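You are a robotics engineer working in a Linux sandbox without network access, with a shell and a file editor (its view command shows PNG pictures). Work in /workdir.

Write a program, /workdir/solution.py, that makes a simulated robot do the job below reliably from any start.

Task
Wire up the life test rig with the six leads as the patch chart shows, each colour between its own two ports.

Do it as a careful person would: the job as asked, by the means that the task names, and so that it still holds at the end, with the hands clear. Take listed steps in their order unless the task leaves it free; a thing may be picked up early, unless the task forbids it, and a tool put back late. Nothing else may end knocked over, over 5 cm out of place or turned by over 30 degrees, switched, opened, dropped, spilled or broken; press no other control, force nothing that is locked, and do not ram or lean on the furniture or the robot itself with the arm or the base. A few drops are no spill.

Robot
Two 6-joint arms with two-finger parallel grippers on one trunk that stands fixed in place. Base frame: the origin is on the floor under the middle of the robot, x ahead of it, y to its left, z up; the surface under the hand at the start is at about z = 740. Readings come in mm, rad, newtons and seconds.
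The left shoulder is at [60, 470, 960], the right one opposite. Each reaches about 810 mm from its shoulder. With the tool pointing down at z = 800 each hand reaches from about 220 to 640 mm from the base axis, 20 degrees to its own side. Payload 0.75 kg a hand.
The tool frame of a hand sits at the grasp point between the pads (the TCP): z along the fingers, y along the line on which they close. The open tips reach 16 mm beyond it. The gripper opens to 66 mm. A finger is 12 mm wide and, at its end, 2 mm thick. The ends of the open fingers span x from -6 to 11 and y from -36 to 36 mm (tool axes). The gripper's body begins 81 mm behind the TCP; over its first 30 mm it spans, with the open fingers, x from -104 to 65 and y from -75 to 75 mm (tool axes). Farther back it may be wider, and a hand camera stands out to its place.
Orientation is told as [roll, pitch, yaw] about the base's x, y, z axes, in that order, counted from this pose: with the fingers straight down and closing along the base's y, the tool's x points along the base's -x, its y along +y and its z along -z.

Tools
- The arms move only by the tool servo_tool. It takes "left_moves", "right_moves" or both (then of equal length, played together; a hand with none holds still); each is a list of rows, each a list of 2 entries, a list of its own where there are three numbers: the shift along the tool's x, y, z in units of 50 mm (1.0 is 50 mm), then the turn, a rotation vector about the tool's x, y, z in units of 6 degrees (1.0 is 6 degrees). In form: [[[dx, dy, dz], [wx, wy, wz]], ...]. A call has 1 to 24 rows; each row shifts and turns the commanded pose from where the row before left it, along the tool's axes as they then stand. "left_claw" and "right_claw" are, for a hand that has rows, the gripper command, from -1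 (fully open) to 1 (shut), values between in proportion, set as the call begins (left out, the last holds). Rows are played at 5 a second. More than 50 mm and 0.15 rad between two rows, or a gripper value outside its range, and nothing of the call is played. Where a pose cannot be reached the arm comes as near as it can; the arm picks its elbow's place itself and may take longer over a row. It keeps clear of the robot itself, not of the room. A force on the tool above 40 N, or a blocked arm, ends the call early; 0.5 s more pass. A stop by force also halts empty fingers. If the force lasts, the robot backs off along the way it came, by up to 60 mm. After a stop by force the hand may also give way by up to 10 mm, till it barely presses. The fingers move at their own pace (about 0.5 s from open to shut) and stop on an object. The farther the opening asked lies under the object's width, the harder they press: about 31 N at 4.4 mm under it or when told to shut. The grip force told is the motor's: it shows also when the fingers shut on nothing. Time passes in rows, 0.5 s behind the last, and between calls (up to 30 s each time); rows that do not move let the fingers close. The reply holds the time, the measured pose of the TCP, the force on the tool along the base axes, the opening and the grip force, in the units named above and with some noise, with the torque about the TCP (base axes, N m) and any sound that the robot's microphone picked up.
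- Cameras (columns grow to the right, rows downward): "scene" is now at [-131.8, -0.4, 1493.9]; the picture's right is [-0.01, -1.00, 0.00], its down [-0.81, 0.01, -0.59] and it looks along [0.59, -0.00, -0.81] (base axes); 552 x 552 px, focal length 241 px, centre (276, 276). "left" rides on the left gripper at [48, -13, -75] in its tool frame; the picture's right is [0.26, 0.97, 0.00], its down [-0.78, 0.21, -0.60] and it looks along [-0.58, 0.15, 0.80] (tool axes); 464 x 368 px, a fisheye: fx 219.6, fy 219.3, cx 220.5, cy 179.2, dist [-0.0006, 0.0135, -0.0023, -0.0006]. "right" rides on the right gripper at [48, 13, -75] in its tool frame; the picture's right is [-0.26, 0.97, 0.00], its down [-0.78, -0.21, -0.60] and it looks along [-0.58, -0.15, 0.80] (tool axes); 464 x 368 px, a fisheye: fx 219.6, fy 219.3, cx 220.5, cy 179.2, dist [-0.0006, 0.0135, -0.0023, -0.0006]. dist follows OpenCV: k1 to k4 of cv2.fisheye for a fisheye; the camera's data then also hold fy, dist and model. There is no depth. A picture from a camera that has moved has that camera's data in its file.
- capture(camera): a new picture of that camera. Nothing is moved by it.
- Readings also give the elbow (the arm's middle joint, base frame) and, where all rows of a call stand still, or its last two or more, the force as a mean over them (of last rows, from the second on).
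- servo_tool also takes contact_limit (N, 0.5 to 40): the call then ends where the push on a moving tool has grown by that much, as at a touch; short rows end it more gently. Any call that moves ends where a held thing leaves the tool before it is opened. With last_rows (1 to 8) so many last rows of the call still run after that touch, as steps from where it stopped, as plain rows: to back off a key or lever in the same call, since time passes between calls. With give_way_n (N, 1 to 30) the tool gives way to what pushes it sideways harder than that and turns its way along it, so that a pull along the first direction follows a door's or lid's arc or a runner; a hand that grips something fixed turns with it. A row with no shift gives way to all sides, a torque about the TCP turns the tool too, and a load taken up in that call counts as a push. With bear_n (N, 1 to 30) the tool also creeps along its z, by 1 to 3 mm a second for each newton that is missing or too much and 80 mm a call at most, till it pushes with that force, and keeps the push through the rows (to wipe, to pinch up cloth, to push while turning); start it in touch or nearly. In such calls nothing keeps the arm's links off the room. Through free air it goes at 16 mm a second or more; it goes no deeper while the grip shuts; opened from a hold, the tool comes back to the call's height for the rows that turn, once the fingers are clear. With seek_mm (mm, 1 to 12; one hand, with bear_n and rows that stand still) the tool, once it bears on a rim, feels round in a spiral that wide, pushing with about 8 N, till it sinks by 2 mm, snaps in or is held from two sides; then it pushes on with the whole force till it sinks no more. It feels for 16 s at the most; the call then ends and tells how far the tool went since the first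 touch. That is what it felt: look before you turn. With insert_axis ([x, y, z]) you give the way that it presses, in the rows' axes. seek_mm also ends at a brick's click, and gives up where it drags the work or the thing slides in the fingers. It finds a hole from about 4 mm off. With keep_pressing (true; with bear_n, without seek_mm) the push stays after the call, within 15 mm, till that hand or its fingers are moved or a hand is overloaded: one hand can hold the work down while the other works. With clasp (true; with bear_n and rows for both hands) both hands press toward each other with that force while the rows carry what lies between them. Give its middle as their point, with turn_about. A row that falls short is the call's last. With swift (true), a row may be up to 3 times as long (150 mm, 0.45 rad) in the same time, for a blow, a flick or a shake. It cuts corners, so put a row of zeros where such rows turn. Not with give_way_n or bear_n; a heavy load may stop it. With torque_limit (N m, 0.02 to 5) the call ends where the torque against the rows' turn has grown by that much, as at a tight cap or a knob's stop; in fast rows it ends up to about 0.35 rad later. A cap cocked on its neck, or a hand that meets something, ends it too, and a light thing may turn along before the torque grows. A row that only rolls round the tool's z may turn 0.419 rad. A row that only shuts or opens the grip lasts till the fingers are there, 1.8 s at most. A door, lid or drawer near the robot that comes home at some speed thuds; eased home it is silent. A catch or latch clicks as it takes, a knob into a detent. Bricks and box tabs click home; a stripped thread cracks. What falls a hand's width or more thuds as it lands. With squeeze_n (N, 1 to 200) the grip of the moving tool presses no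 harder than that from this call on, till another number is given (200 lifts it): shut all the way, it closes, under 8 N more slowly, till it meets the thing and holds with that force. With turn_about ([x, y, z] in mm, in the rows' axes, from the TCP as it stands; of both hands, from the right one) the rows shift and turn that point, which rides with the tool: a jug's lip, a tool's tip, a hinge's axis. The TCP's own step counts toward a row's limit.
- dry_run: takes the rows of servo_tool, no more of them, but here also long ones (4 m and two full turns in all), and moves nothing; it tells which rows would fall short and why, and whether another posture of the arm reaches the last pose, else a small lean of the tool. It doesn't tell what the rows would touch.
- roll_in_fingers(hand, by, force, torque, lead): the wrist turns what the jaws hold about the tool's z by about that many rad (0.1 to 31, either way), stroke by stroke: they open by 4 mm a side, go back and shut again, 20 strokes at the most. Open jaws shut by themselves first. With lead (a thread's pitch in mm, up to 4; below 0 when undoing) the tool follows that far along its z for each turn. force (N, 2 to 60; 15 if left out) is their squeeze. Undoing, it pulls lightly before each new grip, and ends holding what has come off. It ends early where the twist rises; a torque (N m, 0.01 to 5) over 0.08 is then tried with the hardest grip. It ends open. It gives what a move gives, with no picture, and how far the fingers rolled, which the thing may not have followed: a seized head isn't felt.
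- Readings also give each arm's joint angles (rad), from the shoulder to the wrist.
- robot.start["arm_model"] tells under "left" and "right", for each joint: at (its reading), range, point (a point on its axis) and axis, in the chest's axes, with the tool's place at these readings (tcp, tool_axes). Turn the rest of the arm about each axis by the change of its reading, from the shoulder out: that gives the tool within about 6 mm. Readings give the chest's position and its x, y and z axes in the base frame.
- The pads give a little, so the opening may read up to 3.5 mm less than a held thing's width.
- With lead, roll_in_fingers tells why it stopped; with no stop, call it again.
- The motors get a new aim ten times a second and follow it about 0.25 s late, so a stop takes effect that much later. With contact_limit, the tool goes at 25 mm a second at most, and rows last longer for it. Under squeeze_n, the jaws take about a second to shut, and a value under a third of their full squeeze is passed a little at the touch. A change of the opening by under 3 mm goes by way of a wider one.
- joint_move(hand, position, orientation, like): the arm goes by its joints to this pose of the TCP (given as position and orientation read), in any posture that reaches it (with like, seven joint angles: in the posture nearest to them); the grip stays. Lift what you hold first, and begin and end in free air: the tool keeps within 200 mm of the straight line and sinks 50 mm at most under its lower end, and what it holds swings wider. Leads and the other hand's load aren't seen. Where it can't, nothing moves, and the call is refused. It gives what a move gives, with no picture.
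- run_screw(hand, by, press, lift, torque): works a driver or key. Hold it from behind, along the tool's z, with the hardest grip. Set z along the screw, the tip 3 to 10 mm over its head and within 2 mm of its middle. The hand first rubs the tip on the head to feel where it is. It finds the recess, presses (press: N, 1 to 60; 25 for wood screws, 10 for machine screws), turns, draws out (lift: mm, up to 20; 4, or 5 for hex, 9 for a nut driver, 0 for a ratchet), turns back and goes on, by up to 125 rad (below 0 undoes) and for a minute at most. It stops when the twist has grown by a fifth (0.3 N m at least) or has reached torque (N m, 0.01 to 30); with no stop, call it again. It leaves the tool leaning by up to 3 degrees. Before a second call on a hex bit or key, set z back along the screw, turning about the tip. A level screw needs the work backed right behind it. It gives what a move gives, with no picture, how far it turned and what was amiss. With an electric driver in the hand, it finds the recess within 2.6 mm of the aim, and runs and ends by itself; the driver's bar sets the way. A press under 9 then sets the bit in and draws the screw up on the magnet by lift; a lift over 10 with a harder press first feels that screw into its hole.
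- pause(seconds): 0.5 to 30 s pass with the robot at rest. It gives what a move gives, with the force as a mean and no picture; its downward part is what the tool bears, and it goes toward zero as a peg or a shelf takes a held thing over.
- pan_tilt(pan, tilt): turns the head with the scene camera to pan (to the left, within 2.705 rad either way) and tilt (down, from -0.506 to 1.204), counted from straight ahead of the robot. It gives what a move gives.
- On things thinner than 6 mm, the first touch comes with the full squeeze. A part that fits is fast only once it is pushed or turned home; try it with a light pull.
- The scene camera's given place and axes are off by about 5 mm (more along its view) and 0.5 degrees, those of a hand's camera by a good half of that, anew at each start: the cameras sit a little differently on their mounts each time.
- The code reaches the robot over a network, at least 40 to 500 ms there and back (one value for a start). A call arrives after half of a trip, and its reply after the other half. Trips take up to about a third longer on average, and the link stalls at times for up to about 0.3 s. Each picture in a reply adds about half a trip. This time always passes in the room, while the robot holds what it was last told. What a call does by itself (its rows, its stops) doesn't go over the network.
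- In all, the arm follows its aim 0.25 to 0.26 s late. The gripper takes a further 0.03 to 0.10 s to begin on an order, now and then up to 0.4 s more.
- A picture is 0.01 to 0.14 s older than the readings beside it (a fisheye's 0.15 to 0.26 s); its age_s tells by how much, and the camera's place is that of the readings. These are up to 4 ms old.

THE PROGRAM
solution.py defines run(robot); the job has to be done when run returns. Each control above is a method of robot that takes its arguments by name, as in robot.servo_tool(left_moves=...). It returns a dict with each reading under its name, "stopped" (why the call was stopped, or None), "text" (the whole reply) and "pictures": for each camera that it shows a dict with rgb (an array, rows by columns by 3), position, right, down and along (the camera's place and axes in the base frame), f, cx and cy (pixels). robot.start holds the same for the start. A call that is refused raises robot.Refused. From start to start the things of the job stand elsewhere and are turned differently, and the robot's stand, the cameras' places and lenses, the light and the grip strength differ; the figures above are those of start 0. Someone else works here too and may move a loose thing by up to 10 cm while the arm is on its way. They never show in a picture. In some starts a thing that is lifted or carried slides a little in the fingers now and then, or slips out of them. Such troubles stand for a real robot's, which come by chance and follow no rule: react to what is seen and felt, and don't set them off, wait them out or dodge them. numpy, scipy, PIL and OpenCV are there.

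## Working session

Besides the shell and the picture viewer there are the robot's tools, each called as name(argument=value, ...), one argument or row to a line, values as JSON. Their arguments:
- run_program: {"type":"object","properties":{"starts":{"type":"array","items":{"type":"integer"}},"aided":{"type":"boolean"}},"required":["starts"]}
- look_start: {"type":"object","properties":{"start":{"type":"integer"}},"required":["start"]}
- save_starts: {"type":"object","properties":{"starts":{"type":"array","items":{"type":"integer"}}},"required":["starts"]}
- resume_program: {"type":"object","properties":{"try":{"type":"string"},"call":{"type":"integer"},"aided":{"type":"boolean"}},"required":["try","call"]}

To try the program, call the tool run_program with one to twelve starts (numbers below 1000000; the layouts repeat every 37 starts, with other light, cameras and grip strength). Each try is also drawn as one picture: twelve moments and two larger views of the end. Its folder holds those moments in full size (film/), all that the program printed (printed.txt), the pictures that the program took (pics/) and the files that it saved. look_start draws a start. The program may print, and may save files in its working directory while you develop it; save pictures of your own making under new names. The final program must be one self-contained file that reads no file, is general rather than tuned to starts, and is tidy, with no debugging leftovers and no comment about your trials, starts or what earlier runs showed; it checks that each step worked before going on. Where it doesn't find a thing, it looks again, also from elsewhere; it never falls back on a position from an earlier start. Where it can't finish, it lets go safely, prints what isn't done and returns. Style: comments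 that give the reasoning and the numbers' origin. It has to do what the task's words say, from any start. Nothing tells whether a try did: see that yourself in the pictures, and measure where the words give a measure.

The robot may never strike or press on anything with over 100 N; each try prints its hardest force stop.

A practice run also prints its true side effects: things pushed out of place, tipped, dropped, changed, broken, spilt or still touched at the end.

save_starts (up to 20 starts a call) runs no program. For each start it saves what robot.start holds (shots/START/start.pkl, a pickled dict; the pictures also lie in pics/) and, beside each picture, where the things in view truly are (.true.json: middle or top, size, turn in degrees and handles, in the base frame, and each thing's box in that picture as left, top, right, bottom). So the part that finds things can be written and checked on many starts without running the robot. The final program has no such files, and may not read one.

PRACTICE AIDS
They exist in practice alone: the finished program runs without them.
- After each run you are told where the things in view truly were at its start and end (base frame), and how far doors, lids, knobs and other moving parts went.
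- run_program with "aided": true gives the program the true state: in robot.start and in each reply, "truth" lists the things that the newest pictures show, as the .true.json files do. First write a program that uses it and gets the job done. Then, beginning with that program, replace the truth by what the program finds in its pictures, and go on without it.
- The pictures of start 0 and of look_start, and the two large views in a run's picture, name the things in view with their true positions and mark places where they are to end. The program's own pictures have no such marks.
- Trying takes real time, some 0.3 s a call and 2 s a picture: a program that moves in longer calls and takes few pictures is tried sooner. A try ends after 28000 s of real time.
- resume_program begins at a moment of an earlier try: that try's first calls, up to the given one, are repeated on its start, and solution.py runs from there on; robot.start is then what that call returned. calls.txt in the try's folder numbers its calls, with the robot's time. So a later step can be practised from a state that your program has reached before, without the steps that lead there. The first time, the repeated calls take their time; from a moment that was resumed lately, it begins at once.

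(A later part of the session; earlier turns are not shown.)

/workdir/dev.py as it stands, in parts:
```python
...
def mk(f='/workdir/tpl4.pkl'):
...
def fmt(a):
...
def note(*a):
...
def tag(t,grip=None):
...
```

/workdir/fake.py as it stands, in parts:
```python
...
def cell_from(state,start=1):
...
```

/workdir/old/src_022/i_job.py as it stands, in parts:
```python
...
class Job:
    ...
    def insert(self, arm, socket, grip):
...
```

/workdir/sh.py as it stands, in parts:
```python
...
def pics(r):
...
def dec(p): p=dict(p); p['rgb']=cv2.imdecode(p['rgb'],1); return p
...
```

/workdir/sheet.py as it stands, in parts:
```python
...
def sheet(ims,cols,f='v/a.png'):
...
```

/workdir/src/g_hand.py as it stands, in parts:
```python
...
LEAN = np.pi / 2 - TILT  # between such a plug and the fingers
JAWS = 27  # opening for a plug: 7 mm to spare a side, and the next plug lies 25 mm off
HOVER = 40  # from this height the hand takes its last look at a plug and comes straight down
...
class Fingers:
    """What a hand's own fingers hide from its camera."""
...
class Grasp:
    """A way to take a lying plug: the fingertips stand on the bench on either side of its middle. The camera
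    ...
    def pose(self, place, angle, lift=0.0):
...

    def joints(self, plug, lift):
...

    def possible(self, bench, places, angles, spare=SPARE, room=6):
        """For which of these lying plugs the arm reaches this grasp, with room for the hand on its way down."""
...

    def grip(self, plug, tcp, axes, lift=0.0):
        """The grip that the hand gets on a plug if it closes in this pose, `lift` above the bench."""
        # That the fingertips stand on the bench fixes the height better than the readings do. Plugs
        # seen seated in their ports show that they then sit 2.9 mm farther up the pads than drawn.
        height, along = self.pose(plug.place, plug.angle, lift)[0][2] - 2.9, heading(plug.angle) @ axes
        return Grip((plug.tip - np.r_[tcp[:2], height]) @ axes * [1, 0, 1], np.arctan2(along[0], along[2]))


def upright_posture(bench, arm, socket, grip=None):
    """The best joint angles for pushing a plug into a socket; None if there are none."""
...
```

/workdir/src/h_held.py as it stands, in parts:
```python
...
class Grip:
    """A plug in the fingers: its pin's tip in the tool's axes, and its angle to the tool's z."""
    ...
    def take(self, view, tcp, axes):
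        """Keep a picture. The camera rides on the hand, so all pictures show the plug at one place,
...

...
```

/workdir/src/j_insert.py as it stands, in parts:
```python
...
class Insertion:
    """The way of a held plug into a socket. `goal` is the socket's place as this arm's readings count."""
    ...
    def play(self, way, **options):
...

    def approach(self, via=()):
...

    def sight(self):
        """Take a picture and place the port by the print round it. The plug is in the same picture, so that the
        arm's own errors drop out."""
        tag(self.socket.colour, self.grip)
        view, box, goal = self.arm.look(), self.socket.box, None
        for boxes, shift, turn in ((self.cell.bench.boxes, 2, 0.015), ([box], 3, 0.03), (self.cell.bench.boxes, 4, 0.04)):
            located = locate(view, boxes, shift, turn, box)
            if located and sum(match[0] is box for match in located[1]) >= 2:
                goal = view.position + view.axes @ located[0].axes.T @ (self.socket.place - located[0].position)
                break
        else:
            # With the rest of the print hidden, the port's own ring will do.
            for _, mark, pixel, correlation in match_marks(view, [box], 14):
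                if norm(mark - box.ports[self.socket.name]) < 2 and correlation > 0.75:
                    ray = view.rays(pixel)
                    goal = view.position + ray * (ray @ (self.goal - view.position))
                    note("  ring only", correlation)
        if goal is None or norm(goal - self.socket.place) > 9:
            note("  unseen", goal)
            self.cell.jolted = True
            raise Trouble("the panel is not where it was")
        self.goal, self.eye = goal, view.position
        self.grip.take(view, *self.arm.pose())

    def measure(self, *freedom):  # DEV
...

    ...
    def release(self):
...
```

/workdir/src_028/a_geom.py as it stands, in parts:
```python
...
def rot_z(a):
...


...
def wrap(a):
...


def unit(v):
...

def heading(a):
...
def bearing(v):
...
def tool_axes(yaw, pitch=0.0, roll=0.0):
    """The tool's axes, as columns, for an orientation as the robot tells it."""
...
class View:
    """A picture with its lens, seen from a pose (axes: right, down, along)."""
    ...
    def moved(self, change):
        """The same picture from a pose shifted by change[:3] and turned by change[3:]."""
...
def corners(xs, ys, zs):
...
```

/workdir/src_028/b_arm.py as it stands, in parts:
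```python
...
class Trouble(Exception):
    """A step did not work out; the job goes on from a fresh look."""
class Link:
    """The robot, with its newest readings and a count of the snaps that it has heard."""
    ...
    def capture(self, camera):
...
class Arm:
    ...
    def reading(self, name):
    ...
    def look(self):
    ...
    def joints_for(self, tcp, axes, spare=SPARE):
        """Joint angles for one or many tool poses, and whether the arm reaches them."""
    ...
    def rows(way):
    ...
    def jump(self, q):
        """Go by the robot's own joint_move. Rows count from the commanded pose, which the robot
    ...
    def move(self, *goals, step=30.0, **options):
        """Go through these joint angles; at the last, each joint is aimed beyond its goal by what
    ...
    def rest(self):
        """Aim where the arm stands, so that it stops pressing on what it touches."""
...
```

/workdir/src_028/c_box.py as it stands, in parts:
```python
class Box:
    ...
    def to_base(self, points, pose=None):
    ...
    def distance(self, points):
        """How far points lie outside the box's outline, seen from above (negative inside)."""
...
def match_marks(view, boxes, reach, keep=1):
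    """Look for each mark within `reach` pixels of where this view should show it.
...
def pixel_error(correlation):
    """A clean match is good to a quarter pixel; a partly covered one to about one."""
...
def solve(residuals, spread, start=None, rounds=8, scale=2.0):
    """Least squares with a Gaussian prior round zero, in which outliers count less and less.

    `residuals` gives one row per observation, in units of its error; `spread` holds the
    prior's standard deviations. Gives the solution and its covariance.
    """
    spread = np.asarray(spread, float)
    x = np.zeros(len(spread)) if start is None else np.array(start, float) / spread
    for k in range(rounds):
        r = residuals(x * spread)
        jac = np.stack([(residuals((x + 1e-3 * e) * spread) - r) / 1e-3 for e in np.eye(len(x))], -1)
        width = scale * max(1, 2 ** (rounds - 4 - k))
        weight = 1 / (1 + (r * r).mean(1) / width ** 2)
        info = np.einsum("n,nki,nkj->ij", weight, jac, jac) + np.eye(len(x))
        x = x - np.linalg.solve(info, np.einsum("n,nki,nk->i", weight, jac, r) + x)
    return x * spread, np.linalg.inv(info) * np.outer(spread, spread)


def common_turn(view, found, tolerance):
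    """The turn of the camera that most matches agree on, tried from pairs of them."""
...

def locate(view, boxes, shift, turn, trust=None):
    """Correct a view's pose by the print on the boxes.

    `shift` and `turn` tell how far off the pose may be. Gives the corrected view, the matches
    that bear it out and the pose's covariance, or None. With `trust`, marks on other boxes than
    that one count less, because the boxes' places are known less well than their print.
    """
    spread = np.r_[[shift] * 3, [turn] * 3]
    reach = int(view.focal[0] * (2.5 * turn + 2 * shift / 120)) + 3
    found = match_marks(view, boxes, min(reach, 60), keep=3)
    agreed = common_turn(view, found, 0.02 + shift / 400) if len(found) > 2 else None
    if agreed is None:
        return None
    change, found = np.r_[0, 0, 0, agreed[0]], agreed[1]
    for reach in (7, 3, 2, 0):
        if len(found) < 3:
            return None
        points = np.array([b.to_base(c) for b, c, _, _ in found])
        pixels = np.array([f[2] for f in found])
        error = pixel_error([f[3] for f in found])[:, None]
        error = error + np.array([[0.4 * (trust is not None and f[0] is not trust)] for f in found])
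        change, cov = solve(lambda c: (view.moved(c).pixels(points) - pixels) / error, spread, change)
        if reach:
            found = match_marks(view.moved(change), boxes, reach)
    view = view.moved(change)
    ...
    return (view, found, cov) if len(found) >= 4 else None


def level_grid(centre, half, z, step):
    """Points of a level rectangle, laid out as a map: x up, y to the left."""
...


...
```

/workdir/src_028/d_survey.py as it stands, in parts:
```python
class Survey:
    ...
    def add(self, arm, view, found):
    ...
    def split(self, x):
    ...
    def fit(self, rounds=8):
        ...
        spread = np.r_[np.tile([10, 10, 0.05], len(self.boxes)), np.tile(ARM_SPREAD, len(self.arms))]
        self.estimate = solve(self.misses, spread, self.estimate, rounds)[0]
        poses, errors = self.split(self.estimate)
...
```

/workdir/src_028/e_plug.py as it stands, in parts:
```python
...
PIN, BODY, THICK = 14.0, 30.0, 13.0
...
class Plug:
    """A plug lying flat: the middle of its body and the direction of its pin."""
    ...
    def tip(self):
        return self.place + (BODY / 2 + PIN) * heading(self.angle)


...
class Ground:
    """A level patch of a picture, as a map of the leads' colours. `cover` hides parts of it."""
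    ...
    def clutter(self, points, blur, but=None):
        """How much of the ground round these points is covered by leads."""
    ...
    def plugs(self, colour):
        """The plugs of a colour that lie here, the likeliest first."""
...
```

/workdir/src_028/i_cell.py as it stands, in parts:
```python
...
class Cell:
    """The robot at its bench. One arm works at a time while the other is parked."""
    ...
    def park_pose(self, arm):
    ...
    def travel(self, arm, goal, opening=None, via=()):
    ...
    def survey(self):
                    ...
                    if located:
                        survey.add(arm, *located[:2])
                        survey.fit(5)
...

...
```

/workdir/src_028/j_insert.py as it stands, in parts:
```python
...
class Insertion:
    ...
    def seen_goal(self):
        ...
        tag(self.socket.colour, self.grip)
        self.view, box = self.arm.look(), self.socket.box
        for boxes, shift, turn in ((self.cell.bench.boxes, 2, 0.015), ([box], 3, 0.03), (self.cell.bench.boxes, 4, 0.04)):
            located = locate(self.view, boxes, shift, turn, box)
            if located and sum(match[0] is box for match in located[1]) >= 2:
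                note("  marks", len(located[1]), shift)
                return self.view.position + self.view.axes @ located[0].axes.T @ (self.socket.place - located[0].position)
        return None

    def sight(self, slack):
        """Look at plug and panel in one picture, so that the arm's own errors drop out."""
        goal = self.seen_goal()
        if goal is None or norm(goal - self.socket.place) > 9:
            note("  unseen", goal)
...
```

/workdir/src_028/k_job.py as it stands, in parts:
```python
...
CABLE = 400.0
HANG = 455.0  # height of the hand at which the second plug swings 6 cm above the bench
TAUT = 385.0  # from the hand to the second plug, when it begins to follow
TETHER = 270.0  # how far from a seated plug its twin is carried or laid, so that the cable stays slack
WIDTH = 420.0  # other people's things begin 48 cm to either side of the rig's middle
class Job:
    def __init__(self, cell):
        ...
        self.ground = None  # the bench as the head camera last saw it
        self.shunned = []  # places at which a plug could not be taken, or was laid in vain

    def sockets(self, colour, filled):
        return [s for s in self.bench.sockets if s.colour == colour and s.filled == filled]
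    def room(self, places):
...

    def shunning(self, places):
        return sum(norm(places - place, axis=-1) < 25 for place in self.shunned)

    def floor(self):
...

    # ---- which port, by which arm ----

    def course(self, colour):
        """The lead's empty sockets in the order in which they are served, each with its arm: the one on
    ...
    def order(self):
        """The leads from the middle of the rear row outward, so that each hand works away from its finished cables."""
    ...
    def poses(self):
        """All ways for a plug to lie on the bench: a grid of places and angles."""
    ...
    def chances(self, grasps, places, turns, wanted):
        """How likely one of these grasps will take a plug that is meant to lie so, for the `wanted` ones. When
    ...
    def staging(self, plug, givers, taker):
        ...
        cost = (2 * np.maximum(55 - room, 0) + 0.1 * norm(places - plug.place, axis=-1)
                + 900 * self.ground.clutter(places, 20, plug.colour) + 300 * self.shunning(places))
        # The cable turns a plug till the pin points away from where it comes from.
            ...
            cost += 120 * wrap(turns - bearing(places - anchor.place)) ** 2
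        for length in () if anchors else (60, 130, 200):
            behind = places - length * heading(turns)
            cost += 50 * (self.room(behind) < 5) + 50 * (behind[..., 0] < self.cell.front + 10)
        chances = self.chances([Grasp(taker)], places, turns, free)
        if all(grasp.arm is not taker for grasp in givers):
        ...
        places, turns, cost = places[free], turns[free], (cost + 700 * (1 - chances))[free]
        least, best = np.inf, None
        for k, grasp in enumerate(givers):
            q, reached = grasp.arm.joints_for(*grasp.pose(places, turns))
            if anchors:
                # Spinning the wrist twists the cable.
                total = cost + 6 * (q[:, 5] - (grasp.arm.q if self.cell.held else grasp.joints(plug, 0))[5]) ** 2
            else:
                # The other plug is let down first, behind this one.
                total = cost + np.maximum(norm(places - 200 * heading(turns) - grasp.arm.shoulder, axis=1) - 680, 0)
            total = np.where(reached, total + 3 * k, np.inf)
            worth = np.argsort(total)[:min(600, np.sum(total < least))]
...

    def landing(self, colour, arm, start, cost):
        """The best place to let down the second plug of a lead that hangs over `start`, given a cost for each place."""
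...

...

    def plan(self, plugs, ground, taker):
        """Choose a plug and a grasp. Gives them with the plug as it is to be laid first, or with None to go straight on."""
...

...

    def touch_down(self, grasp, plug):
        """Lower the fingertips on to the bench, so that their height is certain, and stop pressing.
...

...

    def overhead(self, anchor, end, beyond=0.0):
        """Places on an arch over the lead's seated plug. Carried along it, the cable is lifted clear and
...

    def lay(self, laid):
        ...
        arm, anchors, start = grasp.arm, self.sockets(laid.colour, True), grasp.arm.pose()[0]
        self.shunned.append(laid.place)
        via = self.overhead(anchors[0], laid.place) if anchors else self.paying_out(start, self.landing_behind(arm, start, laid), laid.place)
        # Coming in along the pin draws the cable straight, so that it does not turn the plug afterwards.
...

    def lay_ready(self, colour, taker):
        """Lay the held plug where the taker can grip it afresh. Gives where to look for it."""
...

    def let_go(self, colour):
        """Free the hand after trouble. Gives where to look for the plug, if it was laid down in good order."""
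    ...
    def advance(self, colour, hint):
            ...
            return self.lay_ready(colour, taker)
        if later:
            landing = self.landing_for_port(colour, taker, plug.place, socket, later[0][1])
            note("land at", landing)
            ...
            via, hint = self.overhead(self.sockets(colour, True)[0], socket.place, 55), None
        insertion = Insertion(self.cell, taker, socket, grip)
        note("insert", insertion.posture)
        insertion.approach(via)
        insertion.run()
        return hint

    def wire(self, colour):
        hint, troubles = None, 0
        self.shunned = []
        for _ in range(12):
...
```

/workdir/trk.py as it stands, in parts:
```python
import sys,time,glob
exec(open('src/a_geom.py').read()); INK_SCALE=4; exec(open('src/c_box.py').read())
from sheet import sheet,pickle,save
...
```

```bash
cd /workdir && python - <<'EOF'
s=open('src/c_box.py').read()
a=s.index('def locate('); b=s.index('def level_grid')
s=s[:a]+'''def view_change(view, found, shift, turn, start=None, trust=None):
    """The change of a view's pose that brings these matches into place; `shift` and `turn` tell how far
    off it may be. With `trust`, marks on other boxes than that one count less, because the boxes' places
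    are known less well than their print."""
    points, pixels = np.array([b.to_base(c) for b, c, _, _ in found]), np.array([f[2] for f in found])
    error = np.array([[pixel_error(f[3]) + 0.4 * (trust is not None and f[0] is not trust)] for f in found])
    return solve(lambda change: (view.moved(change).pixels(points) - pixels) / error, np.repeat([shift, turn], 3), start)


def locate(view, boxes, shift, turn, trust=None):
    """Correct a view's pose by the print on the boxes. Gives the corrected view and the matches that
    bear it out, or None."""
    reach = int(view.focal[0] * (2.5 * turn + 2 * shift / 120)) + 3
    found = match_marks(view, boxes, min(reach, 60), keep=3)
    agreed = common_turn(view, found, 0.02 + shift / 400) if len(found) > 2 else None
    if agreed is None:
        return None
    change, found = np.r_[0, 0, 0, agreed[0]], agreed[1]
    for reach in (7, 3, 2, 0):
        if len(found) < 3:
            return None
        change = view_change(view, found, shift, turn, change, trust)
        if reach:
            found = match_marks(view.moved(change), boxes, reach)
    view = view.moved(change)
    found = [f for f in found if norm(view.pixels(f[0].to_base(f[1])) - f[2]) < 1.5]
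    return (view, found) if len(found) >= 4 else None


'''+s[b:]
s=s.replace("prior's standard deviations. Gives the solution and its covariance.","prior's standard deviations.")
s=s.replace("    return x * spread, np.linalg.inv(info) * np.outer(spread, spread)","    return x * spread")
open('src/c_box.py','w').write(s)
s=open('src/d_survey.py').read()
s=s.replace("self.estimate, rounds)[0]","self.estimate, rounds)")
open('src/d_survey.py','w').write(s)
s=open('src/i_cell.py').read()
s=s.replace("survey.add(arm, *located[:2])","survey.add(arm, *located)")
open('src/i_cell.py','w').write(s)
s=open('src/j_insert.py').read()
a=s.index('        view, box, goal = self.arm.look()'); b=s.index('        if goal is None or norm(goal')
s=s[:a]+'''        view, box = self.arm.look(), self.socket.box
        for boxes, shift, turn in ((self.cell.bench.boxes, 2, 0.015), ([box], 3, 0.03), (self.cell.bench.boxes, 4, 0.04)):
            true, found = locate(view, boxes, shift, turn, box) or (None, [])
            if sum(match[0] is box for match in found) >= 2:
                break
        else:
            # With most of the print hidden, a few clear marks near the port will do.
            found = [match for match in match_marks(view, [box], 14) if match[3] > 0.75]
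            true = found and view.moved(view_change(view, found, 2, 0.012))
            note("  few marks", len(found))
        goal = view.position + view.axes @ true.axes.T @ (self.socket.place - true.position) if true else None
'''+s[b:]
open('src/j_insert.py','w').write(s)
EOF
cat > t_fit.py <<'EOF'
from t_pin import *
t=time.time(); out=[]; ims=[]
for x in D:
    tip,al=x['grip']['extra'][3:5]; g=Grip(tip,np.arctan2(al[0],al[2])); r=[]
    for k,fr in(('grip',((5,3.5),.45,14)),('sight',((5,1.5),.3,20))):
        p=dec(x[k]); g.take(View(p,*p['view']),*p['pose']); c=g.measure(*fr); r+=[g.lean-LEAN,*g.tip]
    out.append(r)
out=np.array(out); print((time.time()-t)/len(D)/2); print(np.percentile(out,[0,5,25,50,75,95,100],axis=0)); print(np.percentile(out[:,4]-out[:,0],[0,5,25,50,75,95,100]))
EOF
python t_fit.py
```

```text
0.6459613045056661
[[-0.39 17.74 -2.85 23.11 -0.39 18.34 -2.33 22.33]
 [-0.27 21.53 -1.76 26.42 -0.28 20.45 -1.42 25.71]
 [-0.1  23.63 -0.74 27.89 -0.09 23.68 -0.55 27.32]
 [-0.06 25.13 -0.02 28.76 -0.03 25.12  0.15 28.2 ]
 [-0.   26.17  0.83 29.51  0.01 26.57  0.77 29.16]
 [ 0.1  28.04  1.86 30.88  0.09 28.04  1.55 30.66]
 [ 0.15 29.17  3.54 32.27  0.15 29.21  4.16 36.82]]
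[-0.3  -0.09 -0.03  0.03  0.06  0.12  0.21]
```

```bash
cd /workdir && python t_stg.py 28 free 0
```

```text
83
```

View /workdir/v/a.png

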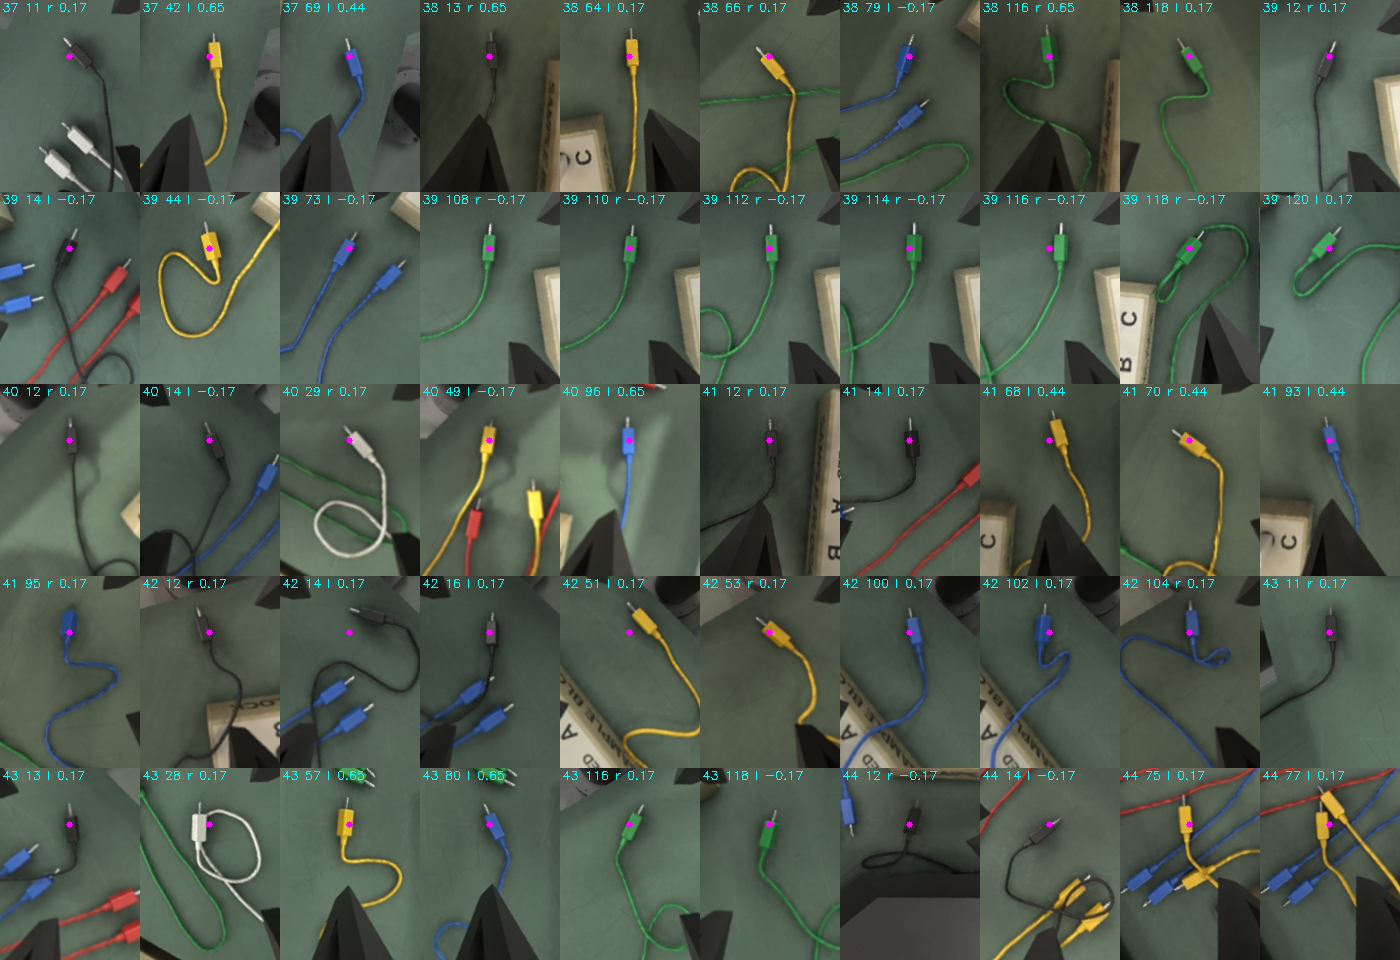

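```bash
cd /workdir && grep -rhoiE ".{0,80}(robot itself|own body|keeps clear|the robot's|stand\b).{0,100}" runs/*/printed.txt runs/*/log.txt 2>/dev/null | sed 's/[0-9.-]\+/N/g' | sort | uniq -c | sort -rn | head -8; ls runs/028_start37; cat > solution.py <<'EOF'
import sys; sys.path.insert(0,'/workdir')
from dev import *
def run(robot):
    link=Link(robot); cell=Cell(link,mk())
    for a in cell.arms: a.jump(cell.park_pose(a))
    for a in cell.arms[:1]:
        for y in(150,0):
          for z in(900,870,850,840,820):
            q,ok=a.joints_for(np.array([110.,y,z]),tool_axes(-1.57,-0.3))
            w=a.way(a.q,q,200)[::3]+[q]
            r=robot.dry_run(**{a.side+'_moves':a.rows([a.aim]+w)})
            print(y,z,ok,r['text'][:300].replace('\n',' | '))
EOF
```

```text
      1 N N N N) left hand would fall short: row N (row N: the arm would meet the robot's body; short by N mm and N rad; no clear posture reaches the last pose from here; it does with 
calls.txt
film
film.png
log.txt
pics
pics.pkl
printed.txt
solution.py
state111.pkl
state143.pkl
state181.pkl
state199.pkl
state239.pkl
state265.pkl
state28.pkl
state342.pkl
state383.pkl
state404.pkl
state435.pkl
state459.pkl
state489.pkl
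state50.pkl
state549.pkl
state607.pkl
state667.pkl
state725.pkl
state93.pkl
```

run_program(
  starts=[37],
  aided=true,
)

```text
start 37: the program ran to its end; ended at 10 s after 12 calls; force stops 0; side effects: none; picture: runs/029_start37/film.png
truly, at the start (base frame, mm): red lead middle [570.0, 244.0, 743.0]; red plug middle [445.0, 282.0, 746.0], turned -98.0 degrees; red plug middle [443.0, 243.0, 747.0], turned -100.0 degrees; green lead middle [640.0, -417.0, 743.0]; green plug middle [516.0, -451.0, 747.0], turned -68.0 degrees; green plug middle [531.0, -485.0, 746.0], turned -67.0 degrees; black lead middle [549.0, -299.0, 743.0]; black plug middle [442.0, -224.0, 746.0], turned -110.0 degrees; black plug middle [430.0, -260.0, 746.0], turned -110.0 degrees; yellow lead middle [459.0, 324.0, 743.0]; yellow plug middle [338.0, 367.0, 746.0], turned -101.0 degrees; yellow plug middle [331.0, 330.0, 746.0], turned -101.0 degrees; blue lead middle [454.0, 206.0, 743.0]; blue plug middle [326.0, 209.0, 746.0], turned -79.0 degrees; blue plug middle [331.0, 171.0, 746.0], turned -80.0 degrees; white lead middle [537.0, -406.0, 743.0]
truly, at the end (base frame, mm): red lead middle [570.0, 244.0, 743.0]; red plug middle [445.0, 282.0, 746.0], turned -98.0 degrees; red plug middle [443.0, 243.0, 747.0], turned -100.0 degrees; green lead middle [640.0, -417.0, 743.0]; green plug middle [516.0, -451.0, 747.0], turned -68.0 degrees; green plug middle [531.0, -485.0, 746.0], turned -67.0 degrees; black lead middle [549.0, -299.0, 743.0]; black plug middle [442.0, -224.0, 746.0], turned -110.0 degrees; black plug middle [430.0, -260.0, 746.0], turned -110.0 degrees; yellow lead middle [459.0, 324.0, 743.0]; yellow plug middle [338.0, 367.0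, 746.0], turned -101.0 degrees; yellow plug middle [331.0, 330.0, 746.0], turned -101.0 degrees; blue lead middle [454.0, 206.0, 743.0]; blue plug middle [326.0, 209.0, 746.0], turned -79.0 degrees; blue plug middle [331.0, 171.0, 746.0], turned -80.0 degrees; white lead middle [537.0, -406.0, 743.0]
150 900 True every row is in reach
150 870 True every row is in reach
150 850 True left hand would fall short: row 7 (row 7: the arm would meet the robot's body; short by 8.0 mm and 0.017 rad; no clear posture reaches the last pose from here)
150 840 True left hand would fall short: row 6, 7 (row 6: the arm would meet the robot's body; short by 9.0 mm and 0.017 rad; no clear posture reaches the last pose from here)
150 820 True left hand would fall short: row 5, 6 (row 5: the arm would meet the robot's body; short by 24.0 mm and 0.07 rad; no clear posture reaches the last pose from here)
0 900 True every row is in reach
0 870 True every row is in reach
0 850 True left hand would fall short: row 8 (row 8: the arm would meet the robot's body; short by 9.0 mm and 0.017 rad; no clear posture reaches the last pose from here)
0 840 True left hand would fall short: row 7, 8 (row 7: the arm would meet the robot's body; short by 41.0 mm and 0.07 rad; no clear posture reaches the last pose from here)
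0 820 True left hand would fall short: row 6, 7, 8 (row 6: the arm would meet the robot's body; short by 10.0 mm and 0.017 rad; no clear posture reaches the last pose from here)
```

```bash
cd /workdir && python - <<'EOF'
s=open('src/k_job.py').read()
def rep(a,b):
    global s
    assert s.count(a)==1,(s.count(a),a)
    s=s.replace(a,b)
def between(a,b,new):
    global s
    i=s.index(a); j=s.index(b,i); s=s[:i]+new+s[j:]
rep('''HANG = 455.0  # height of the hand at which the second plug swings 6 cm above the bench
TAUT = 385.0  # from the hand to the second plug, when it begins to follow
''','''LEAD_LENGTH = 480.0  # from the middle of one plug to the tip of the other
STRAIGHT = 150.0  # so much cable is laid straight behind a plug, which it would turn otherwise
''')
rep('''        self.shunned = []  # places at which a plug could not be taken, or was laid in vain
''','''        self.shunned = []  # places at which a plug could not be taken
        self.tried = []  # places at which the present lead has been laid
''')
rep('''    def shunning(self, places):
        return sum(norm(places - place, axis=-1) < 25 for place in self.shunned)
''','''    def shunning(self, places, more=()):
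        return sum(norm(places - place, axis=-1) < 25 for place in [*self.shunned, *more])
''')
rep('''    # ---- which port, by which arm ----
''','''    def on_floor(self, values, places):
        """Values given on that grid, at any places; beyond it they rise by 10 for each mm."""
        cells = (self.floor()[0, 0, :2] - places[..., :2]) / 20
        within = np.clip(cells, 0, np.subtract(values.shape, 1))
        return ndimage.map_coordinates(values, np.moveaxis(within, -1, 0), order=1) + 200 * norm(cells - within, axis=-1)

    # ---- which port, by which arm ----
''')
rep("+ 300 * self.shunning(places))","+ 300 * self.shunning(places, self.tried))")
between('''        for length in () if anchors''','''        chances = self.chances([Grasp(taker)], places, turns, free)''','')
between('''        least, best = np.inf, None
        for k, grasp in enumerate(givers):''','''            total = np.where(reached, total + 3 * k, np.inf)''','''        least, best = np.inf, None
        trails = {arm: self.trails(plug.colour, arm, plug.place, places, turns)[0] for arm in {grasp.arm for grasp in givers} if not anchors}
        for k, grasp in enumerate(givers):
            q, reached = grasp.arm.joints_for(*grasp.pose(places, turns))
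            if anchors:
                # Spinning the wrist twists the cable.
                total = cost + 6 * (q[:, 5] - (grasp.arm.q if self.cell.held else grasp.joints(plug, 0))[5]) ** 2
            else:
                total = cost + trails[grasp.arm]
''')
between('''    def landing(self, colour''','''    def plan(self''','''    def landing_costs(self, colour, arm, start):
        """For each place of the floor, how bad it is for letting down the second plug of a lead that hangs over `start`."""
        places = self.floor()
        reach = norm((places - arm.shoulder)[..., :2], axis=-1)
        # It swings and lands up to 4 cm off, and on its way it must not catch on a box.
        passing = np.min([self.room(start + (places - start) * t) for t in np.linspace(0.2, 1, 9)], axis=0)
        return (0.15 * np.maximum(75 - self.room(places), 0) ** 2 + 4 * np.maximum(self.cell.front + 75 - places[..., 0], 0)
                + 900 * self.ground.clutter(places, 25, colour) + 2 * np.maximum(-passing, 0) + 5 * np.maximum(reach - 640, 0))

    def landing_for_port(self, colour, arm, start, socket, taker):
        """Where the second plug is best left while the first goes into a socket, for the taker to fetch it."""
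        places, turns = self.poses()
        out = (places[:, :, 0] - socket.place) * [1, 1, 0]
        outward = np.abs(wrap(turns - bearing(out)[..., None])) <= np.pi / 24
        cost = 700 * (1 - (self.chances([Grasp(taker)], places, turns, outward) * outward).max(-1))
        # From the hand over the port, the cable reaches 280 mm along the bench.
        cost += 9 * np.maximum(norm(out, axis=-1) - 280, 0) + 1.5 * np.maximum(250 - norm(out, axis=-1), 0)
        # The cable is to run neither under the hand nor over another box.
        back = bearing(-arm.pose(upright_posture(self.bench, arm, socket))[1][:, 2])
        cost += 200 * np.maximum(0.9 - np.abs(wrap(bearing(out) - back)), 0)
        for t in (0.4, 0.6, 0.8):
            cost += 25 * sum(box.distance(socket.place + t * out) < 0 for box in self.bench.boxes if box is not socket.box)
        # It touches down a little farther out, and is drawn straight from there.
        costs, touches = self.landing_costs(colour, arm, start), places[:, :, 0] + 45 * unit(out)
        best = np.unravel_index((cost + (costs + self.on_floor(costs, touches)) / 2).argmin(), cost.shape)
        return places[best][0], touches[best]

    def trails(self, colour, arm, start, places, turns):
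        """For plugs that are to lie so, the cost of the best way to lay out the cable, and where the second plug
        then lands. All of the cable is laid out, since slack curls into loops; it may bend once."""
        bends, short = np.array(list(itertools.product(np.arange(-1.6, 1.61, 0.2), (0, 40, 80)))).T
        bend = (places - STRAIGHT * heading(turns))[:, None]
        ends = bend - (LEAD_LENGTH + 10 - STRAIGHT - short)[:, None] * heading(turns[:, None] + bends)
        cost = self.on_floor(self.landing_costs(colour, arm, start), ends) + 50 * bends ** 2 + 0.03 * short ** 2
        floor = self.floor()
        under = 50 * np.clip(1 - self.room(floor) / 15, 0, 4) + 150 * self.ground.clutter(floor, 12, colour)
        for points in [bend + t * (places[:, None] - bend) for t in (0.3, 0.6)] + [bend + t * (ends - bend) for t in np.arange(0, 1, 0.2)]:
            # A cable may lie nearer to the bench's edge than a plug.
            cost += self.on_floor(under, points + np.clip(floor[-1, 0, 0] - points[..., :1], 0, 25) * [1, 0, 0])
        return cost.min(1), ends[np.arange(len(ends)), cost.argmin(1)]

''')
between('''    def touch_down(self''','''    def overhead(self''','''    def touch_down(self, grasp, plug, opening=None):
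        """Lower the fingertips on to the bench, so that their height is certain, and stop pressing.
        Gives how far above the bench they stand."""
        arm = grasp.arm
        stopped = arm.move(grasp.joints(plug, 20), step=15, opening=opening) or arm.move(grasp.joints(plug, 6), step=9)
        if not stopped and (arm.pose()[0] - grasp.pose(plug.place, plug.angle)[0])[2] < 10.5:
            # The farther the arm reaches, the softer it is and the deeper it has to aim.
            arm.move(grasp.joints(plug, -2 - norm((plug.place - arm.shoulder)[:2]) / 120), step=5)
        arm.play([arm.rest()])
        miss = arm.pose()[0] - grasp.pose(plug.place, plug.angle)[0]
        note("touch", miss @ rot_z(plug.angle))
        return miss[2]

    @staticmethod
    def neighbours(ground, plug):
        """How far from a plug's left and right side the next plug begins, and whether anything at all lies within the jaws."""
        across, gaps, crowded = np.arange(8, 28.0), [], False
        for side in (1, -1):
            beside = plug.place + corners((-14, -8, -2, 4), side * across, (0,)) @ rot_z(plug.angle).T
            taken = ground.clutter(beside, 0.8).reshape(4, -1)
            # What is 7 mm wide is no cable.
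            wide = np.lib.stride_tricks.sliding_window_view(np.sort(taken, axis=0)[-2] > 0.5, 7).all(1)
            gaps.append(across[wide.argmax()] - THICK / 2 if wide.any() else np.inf)
            crowded |= taken[:, 2:7].max() > 0.5
        return np.array(gaps), crowded

    def reach_down(self, grasp, plug):
        """Set the fingertips down on either side of a plug, each in the middle of the room that it has there.
        Gives the plug as last seen, the fingertips' height, and whether something else lies between them."""
        arm, doubted = grasp.arm, self.shunning(plug.place) > 1
        # The fingers come down to about 1.7 mm sideways, and a narrow gap may take several tries.
        dithers = [0, 1.5, -1.5, 0.5]
        for _ in range(6):
            self.cell.travel(arm, grasp.joints(plug, HOVER), opening=JAWS)
            tag("hover")
            ground = Ground(arm.look(), plug.place, (22, 22), self.bench.solids + [Fingers(arm)])
            seen = ground.plugs(plug.colour)
            note("hover", [(((p.place - plug.place) @ rot_z(plug.angle))[:2], wrap(p.angle - plug.angle), p.score) for p in seen])
            # Glare can hide a plug from so close; if it was found here twice, the fingers will tell.
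            if not seen and not doubted:
                raise Trouble("the plug is gone")
            before, plug = plug, min(seen or [plug], key=lambda other: norm(other.place - plug.place))
            if not grasp.possible(self.bench, [plug.place], [plug.angle], 0, -3)[0]:
                raise Trouble("the plug lies otherwise than it seemed")
            if norm(plug.place - before.place) > 12 or abs(wrap(plug.angle - before.angle)) > 0.25:
                continue
            gaps, crowded = self.neighbours(ground, plug)
            left, right = np.clip(gaps / 2 - 0.7, 0.3, (JAWS - THICK) / 2)
            note("gaps", gaps, crowded)
            aim = plug.shifted(0, (left - right) / 2 + dithers.pop(0))
            height = self.touch_down(grasp, aim, THICK + left + right)
            # The bench's height is known to 3 mm; a cable is 4 mm thick, and another plug 13.
            if height < 8.5:
                return plug, height, crowded
            arm.move(grasp.joints(aim, HOVER), step=15)
            if not dithers:
                break
        raise Trouble("the fingers do not get down beside the plug")

    def pick(self, grasp, plug):
        """Take a plug. Gives the grip, or None if it will do for carrying only."""
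        arm = grasp.arm
        self.shunned.append(plug.place)
        plug, height, crowded = self.reach_down(grasp, plug)
        arm.play([arm.aim], opening=0)
        # The pads give by 1 mm on a plug. On its edge it is 4 mm wider, and so it is with a cable beside
        # it; that is left lying if the fingers close higher up.
        wide = arm.reading("opening") >= 14
        if wide and crowded:
            arm.play([arm.aim], opening=JAWS)
            arm.move(grasp.joints(plug, 14), step=15)
            arm.move(grasp.joints(plug, height + 5), step=5)
            arm.play([arm.aim], opening=0)
        width, grip = arm.reading("opening"), grasp.grip(plug, *arm.pose(), wide)
        if not 10 < width < 18.5:
            arm.play([arm.aim], opening=JAWS)
            arm.move(grasp.joints(plug, HOVER), step=15)
            raise Trouble(f"the fingers closed to {width} mm, not on a plug")
        self.shunned.pop()
        self.cell.held = grasp
        if not grasp.for_plugging or height > 5 or wide and crowded:
            return None
        self.cell.travel(arm, grasp.joints(plug, HOVER))
        tag("grip", grip)
        first = grip.tip.copy()  # DEV
        grip.take(arm.look(), *arm.pose())
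        grip.on_edge = arm.reading("opening") >= 14
        contrast = grip.measure((5, 3.5), 0.45, 14)
        note("grip", first, grip.tip, grip.lean - LEAN, contrast, width)
        return grip

    def hang(self, place, goal):
        """Hold the lead up so that its second plug hangs 6 cm over a place. The cable keeps some of every bend
        and twist, so the tail points down as far as it can without a turn on the way to the joint angles `goal`."""
        grasp = self.cell.held
        arm, out = grasp.arm, unit((place - grasp.arm.shoulder) * [1, 1, 0])
        *angles, astray = np.array(list(itertools.product(bearing(out) + np.arange(-1.5, 1.6, 0.3), np.pi - np.arange(0.5, 1.6, 0.2),
                                                          np.arange(-3, 3.1, 0.25), (-120, -80, -40, 0, 40, 80)))).T
        axes = Rotation.from_euler("ZYZ", np.transpose(angles)).as_matrix()
        tail = -axes @ grasp.axes[0]
        level, rise = tail * [1, 1, 0], 1 + tail[:, 2:]
        # The stiff cable bows out from the tail, the wider and the longer the more that points up.
        tcp = place * [1, 1, 0] + astray[:, None] * out - 35 * rise * unit(level) - 15 * level + (TABLE + LEAD_LENGTH + 55 - 45 * rise) * UP
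        q, reached = arm.joints_for(tcp, axes, SPARE / 2)
        reached &= (norm((tcp - HAND * axes[..., 2] - arm.shoulder)[:, :2], axis=1) > 130) & (q[:, 4] > 0.5)
        twist = np.arccos(np.clip(axes[..., 1] @ arm.pose(goal)[1][:, 1], -1, 1))
        cost = np.arccos(np.clip(-tail[:, 2], -1, 1)) ** 2 + 3 * twist ** 2 + 0.15 * np.sum((q - goal) ** 2, 1) + (astray / 25) ** 2
        if not reached.any():
            raise Trouble("the lead cannot be lifted here")
        best = np.where(reached, cost, np.inf).argmin()
        note("hang", q[best], "tail", tail[best], "twist", twist[best], astray[best])
        self.cell.travel(arm, q[best])
        tag("hang")  # DEV
        self.cell.link.capture("scene")  # DEV

    def paying_out(self, start, landing, end, goal):
        """Lift the whole lead where it lies and carry it over a landing place. Gives the way on to above
        `end`, along which the second plug touches down and the cable is laid out."""
        way, last = unit((end - landing) * [1, 1, 0]), norm((end - landing)[:2])
        self.hang(start, goal)
        self.hang(landing - 25 * way, goal)
        tcp = self.cell.held.arm.pose()[0]
        bow, taut = (tcp - landing + 25 * way) * [1, 1, 0], tcp[2] - TABLE - 70
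        lengths = np.linspace(25, last, 4)[:, None]
        heights = np.minimum(np.sqrt(np.maximum(taut ** 2 - lengths ** 2, 0)) - 25, LEAD_LENGTH + 80 - lengths)
        return list(landing + lengths * way + bow * (1 - lengths / last) + UP * np.maximum(heights, CRUISE - TABLE))

''')
between('''        self.shunned.append(laid.place)
        via = ''','''    def lay_ready''','''        self.tried.append(laid.place)
        if anchors:
            via = self.overhead(anchors[0], laid.place)[:-1]
        else:
            landing = self.trails(laid.colour, arm, start, laid.place[None], np.array([laid.angle]))[1][0]
            note("land at", landing)
            via = self.paying_out(start, landing, laid.shifted(-STRAIGHT, 0).place, grasp.joints(laid, HOVER))
        # Coming in along the pin draws the cable straight, so that it does not turn the plug afterwards.
        behind = laid.shifted(-45, 0)
        first = behind if grasp.possible(self.bench, [behind.place], [behind.angle], room=12)[0] else laid
        self.cell.travel(arm, grasp.joints(first, HOVER), via=via)
        self.touch_down(grasp, laid)
        arm.play([arm.aim], opening=JAWS)
        self.cell.held = None
        arm.move(grasp.joints(laid, HOVER), step=15)
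        tag("laid")  # DEV
        self.cell.link.capture("scene")  # DEV

''')
between('''        if later:
            landing = ''','''        insertion.approach(via)''','''        insertion = Insertion(self.cell, taker, socket, grip)
        note("insert", insertion.posture)
        if later:
            place, landing = self.landing_for_port(colour, taker, plug.place, socket, later[0][1])
            note("land at", landing, place)
            via, hint = self.paying_out(plug.place, landing, socket.place, insertion.posture), (place, [later[0][1], taker])
        else:
            via, hint = self.overhead(self.sockets(colour, True)[0], socket.place, 55), None
''')
rep("        self.shunned = []\n        for _ in range(12)","        self.shunned, self.tried = [], []\n        for _ in range(12)")
open('src/k_job.py','w').write(s)
s=open('src/e_plug.py').read()
rep('''        return self.place + (BODY / 2 + PIN) * heading(self.angle)
''','''        return self.shifted(BODY / 2 + PIN, 0).place

    def shifted(self, ahead, left):
        return Plug(self.colour, self.place + rot_z(self.angle) @ [ahead, left, 0], self.angle, self.score)
''')
open('src/e_plug.py','w').write(s)
s=open('src/g_hand.py').read()
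rep('''    def grip(self, plug, tcp, axes, lift=0.0):
        """The grip that the hand gets on a plug if it closes in this pose, `lift` above the bench."""''','''    def grip(self, plug, tcp, axes, on_edge=False):
        """The grip that the hand gets on a plug if it closes in this pose."""''')
rep("self.pose(plug.place, plug.angle, lift)[0][2] - 2.9,","self.pose(plug.place, plug.angle)[0][2] - 2.9 - 2 * on_edge,")
rep("np.arctan2(along[0], along[2]))","np.arctan2(along[0], along[2]), on_edge)")
open('src/g_hand.py','w').write(s)
EOF
cat > t_smoke.py <<'EOF'
from fake import *
from sh import pics,dec,sheet
import time,sys,dev
class LL:
    def say(s,*a):
        if V or a[0]=='hang' and H: print('   ',*map(fmt,a))
    def keep(s): pass
V='v' in sys.argv; H='h' in sys.argv
dev.L=LL(); ims=[]
COL=dict(red=(255,0,0),green=(0,255,0),blue=(60,120,255),yellow=(255,255,0),white=(255,255,255),black=(0,0,0))
for s in map(int,sys.argv[1].split(',')):
    cell=cell_from(sorted(glob.glob(f'runs/028_start{s}/state*.pkl'),key=lambda f:int(f.split('state')[-1][:-4]))[0],s-37); job=Job(cell); cell.link.capture=lambda c:None
    P=[p for p in pics(f'28_{s}') if p['cam']=='scene']; v=View(dec(P[1])).moved(cell.head_shift)
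    job.ground=Ground(v,(450,30),(260,600),cell.bench.solids); done=[]
    g=level_grid((450,30),(270,620),TABLE+5,1.8); im=np.ascontiguousarray(cv2.remap(v.rgb,v.pixels(g).astype(np.float32),None,cv2.INTER_CUBIC))
    px=lambda p:(int((650-p[1])/1.8),int((720-p[0])/1.8))
    def arrow(p,a,c,t=2): cv2.arrowedLine(im,px(p-20*heading(a)),px(p+25*heading(a)),COL[c],t)
    for col in job.order():
        t=time.process_time(); c0=cell.link.readings['clock']; out=f'{s} {col}'
        pl=job.ground.plugs(col)[:2]; job.tried=[]
        try:
          for step in range(5):
            if not job.sockets(col,False): break
            (socket,taker),*later=job.course(col)
            plan=job.plan(pl,job.ground,taker)
            if not plan: out+=' NONE'; break
            plug,grasp,laid=plan
            cell.travel(grasp.arm,grasp.joints(plug,HOVER),opening=JAWS); job.touch_down(grasp,plug); grasp.arm.play([grasp.arm.aim],opening=0); cell.held=grasp
            grip=grasp.grip(plug,*grasp.arm.pose())
            if laid:
                c=''
                if not job.sockets(col,True):
                    c,e=job.trails(col,grasp.arm,plug.place,laid.place[None],np.array([laid.angle])); c='%.0f'%c[0]
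                    cv2.polylines(im,[np.array([px(e[0]),px(laid.shifted(-STRAIGHT,0).place),px(laid.place)])],False,COL[col],1); cv2.circle(im,px(e[0]),4,COL[col],1)
                job.lay(laid); pl=[laid]; out+=f' | {grasp.arm.side[0]} t{grasp.turn:.0f} {grasp.tilt:.1f} lay {fmt(laid.place[:2])} {laid.angle:.1f} {c}'; arrow(laid.place,laid.angle,col,1); continue
            ins=Insertion(cell,taker,socket,grip); ins.sight=lambda:None; ins.measure=lambda *a:None; ins.standing=lambda:0
            if later:
                place,landing=job.landing_for_port(col,taker,plug.place,socket,later[0][1]); via=job.paying_out(plug.place,landing,socket.place,ins.posture)
                pl=[Plug(col,place,bearing(landing-socket.place),1)]; arrow(place,pl[0].angle,col); out+=f' land d{norm((place-socket.place)[:2]):.0f}'
            else: via=job.overhead(job.sockets(col,True)[0],socket.place,55)
            miss=sum(taker.passing(taker.q,p) is None for p in via)
            ins.approach(via); ins.release(); out+=f' | {taker.side[0]} {socket.box.name[0]}{socket.name} b{len(ins.beside())}'+(f' miss{miss}' if miss else '')
        except Trouble as e: out+=f' TROUBLE {e}'; job.let_go(col)
        job.ground.evidence[col]*=0
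        print(out,'cpu %.1f sim %.0f'%(time.process_time()-t,cell.link.readings['clock']-c0),flush=True)
    ims.append(im)
sheet(ims,2)
EOF
python t_smoke.py 39 h
```

```text
    hang (0.56 -0.24 1.76 1.48 1.04 -1.46) tail (-0.00 -0.49 -0.87) twist 0.01 0.00
    hang (-0.29 -0.22 1.74 1.55 1.89 -1.54) tail (-0.00 -0.49 -0.87) twist 0.00 0.00
    hang (-0.56 0.17 1.29 -1.54 1.97 -1.57) tail (0.59 0.30 -0.75) twist 0.57 0.00
    hang (-0.11 0.24 0.82 0.57 2.07 0.32) tail (0.78 -0.42 0.46) twist 0.57 0.00
39 black | r t3 -0.4 lay (268 146) 1.6 44 land d318 | l bNEG b1 | l cCOM b1 cpu 4.9 sim 68
    hang (0.43 0.33 0.67 0.56 1.99 0.94) tail (0.81 -0.45 0.37) twist 0.59 0.00
    hang (0.39 -0.26 1.44 0.81 2.08 0.99) tail (0.92 -0.40 0.05) twist 0.60 0.00
39 white land d296 | r c1 b1 | r sC b1 cpu 1.9 sim 36
    hang (0.70 0.07 1.39 -1.54 2.05 -1.85) tail (-0.19 0.20 -0.96) twist 0.29 0.00
    hang (0.62 -0.38 1.86 -1.53 2.05 -1.83) tail (-0.18 0.22 -0.96) twist 0.22 0.00
    hang (0.85 0.24 0.76 0.58 2.02 0.64) tail (0.91 0.41 0.07) twist 0.58 0.00
    hang (0.23 0.34 0.70 -0.37 1.56 -0.96) tail (0.33 0.93 0.18) twist 0.75 0.00
    hang (0.55 -0.13 1.31 0.81 2.05 1.03) tail (0.96 -0.29 0.05) twist 0.58 0.00
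    hang (0.33 -0.33 1.46 0.60 2.07 0.77) tail (0.89 -0.35 0.29) twist 0.56 0.00
39 yellow | l t0 0.2 lay (288 -94) -1.6 65 | r t0 0.2 lay (268 -234) -2.4 177 land d281 | r c2 b1 | r sA b1 cpu 7.7 sim 82
    hang (-0.35 -0.43 1.82 -0.85 0.69 0.82) tail (-0.52 0.60 -0.61) twist 0.19 0.00
    hang (-0.25 -0.58 1.93 -0.86 0.76 0.82) tail (-0.55 0.57 -0.61) twist 0.24 0.00
    hang (0.38 0.24 1.21 1.59 1.99 1.53) tail (0.54 -0.40 -0.75) twist 0.81 0.00
    hang (0.17 -0.38 1.51 0.60 2.09 0.76) tail (0.83 -0.47 0.29) twist 0.54 0.00
39 blue | l t3 -0.6 lay (328 -174) -1.0 48 land d280 | r c3 b1 | r sB b1 cpu 6.3 sim 72
    hang (-0.23 -0.41 1.57 -0.78 2.10 -1.03) tail (0.86 0.51 0.05) twist 0.64 0.00
    hang (-0.14 -0.06 1.21 0.55 2.01 0.23) tail (0.78 -0.42 0.46) twist 0.53 0.00
39 red land d278 | l bPOS b1 | l sFEED b1 cpu 3.4 sim 38
    hang (0.64 -0.06 1.18 -0.53 2.12 0.01) tail (0.88 0.43 0.19) twist 0.51 0.00
    hang (0.33 0.31 0.71 -0.41 1.88 -0.15) tail (0.83 0.39 0.41) twist 0.42 0.00
    hang (-1.12 0.33 0.74 -0.06 1.39 0.78) tail (-0.39 -0.86 0.33) twist 0.45 0.00
    hang (-1.11 0.35 0.83 -0.09 1.08 0.81) tail (-0.42 -0.79 0.46) twist 0.57 0.00
    hang (-0.11 -0.24 1.37 -0.55 2.02 -0.86) tail (0.76 0.58 0.29) twist 0.64 0.00
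    hang (-0.27 -0.45 1.58 0.56 2.09 0.13) tail (0.78 -0.43 0.46) twist 0.53 0.00
39 green | r t0 0.2 lay (268 -74) -2.9 141 | l t0 -0.2 lay (348 386) 1.3 36 land d274 | l bEARTH b1 | l sEARTH b1 cpu 8.5 sim 84
```

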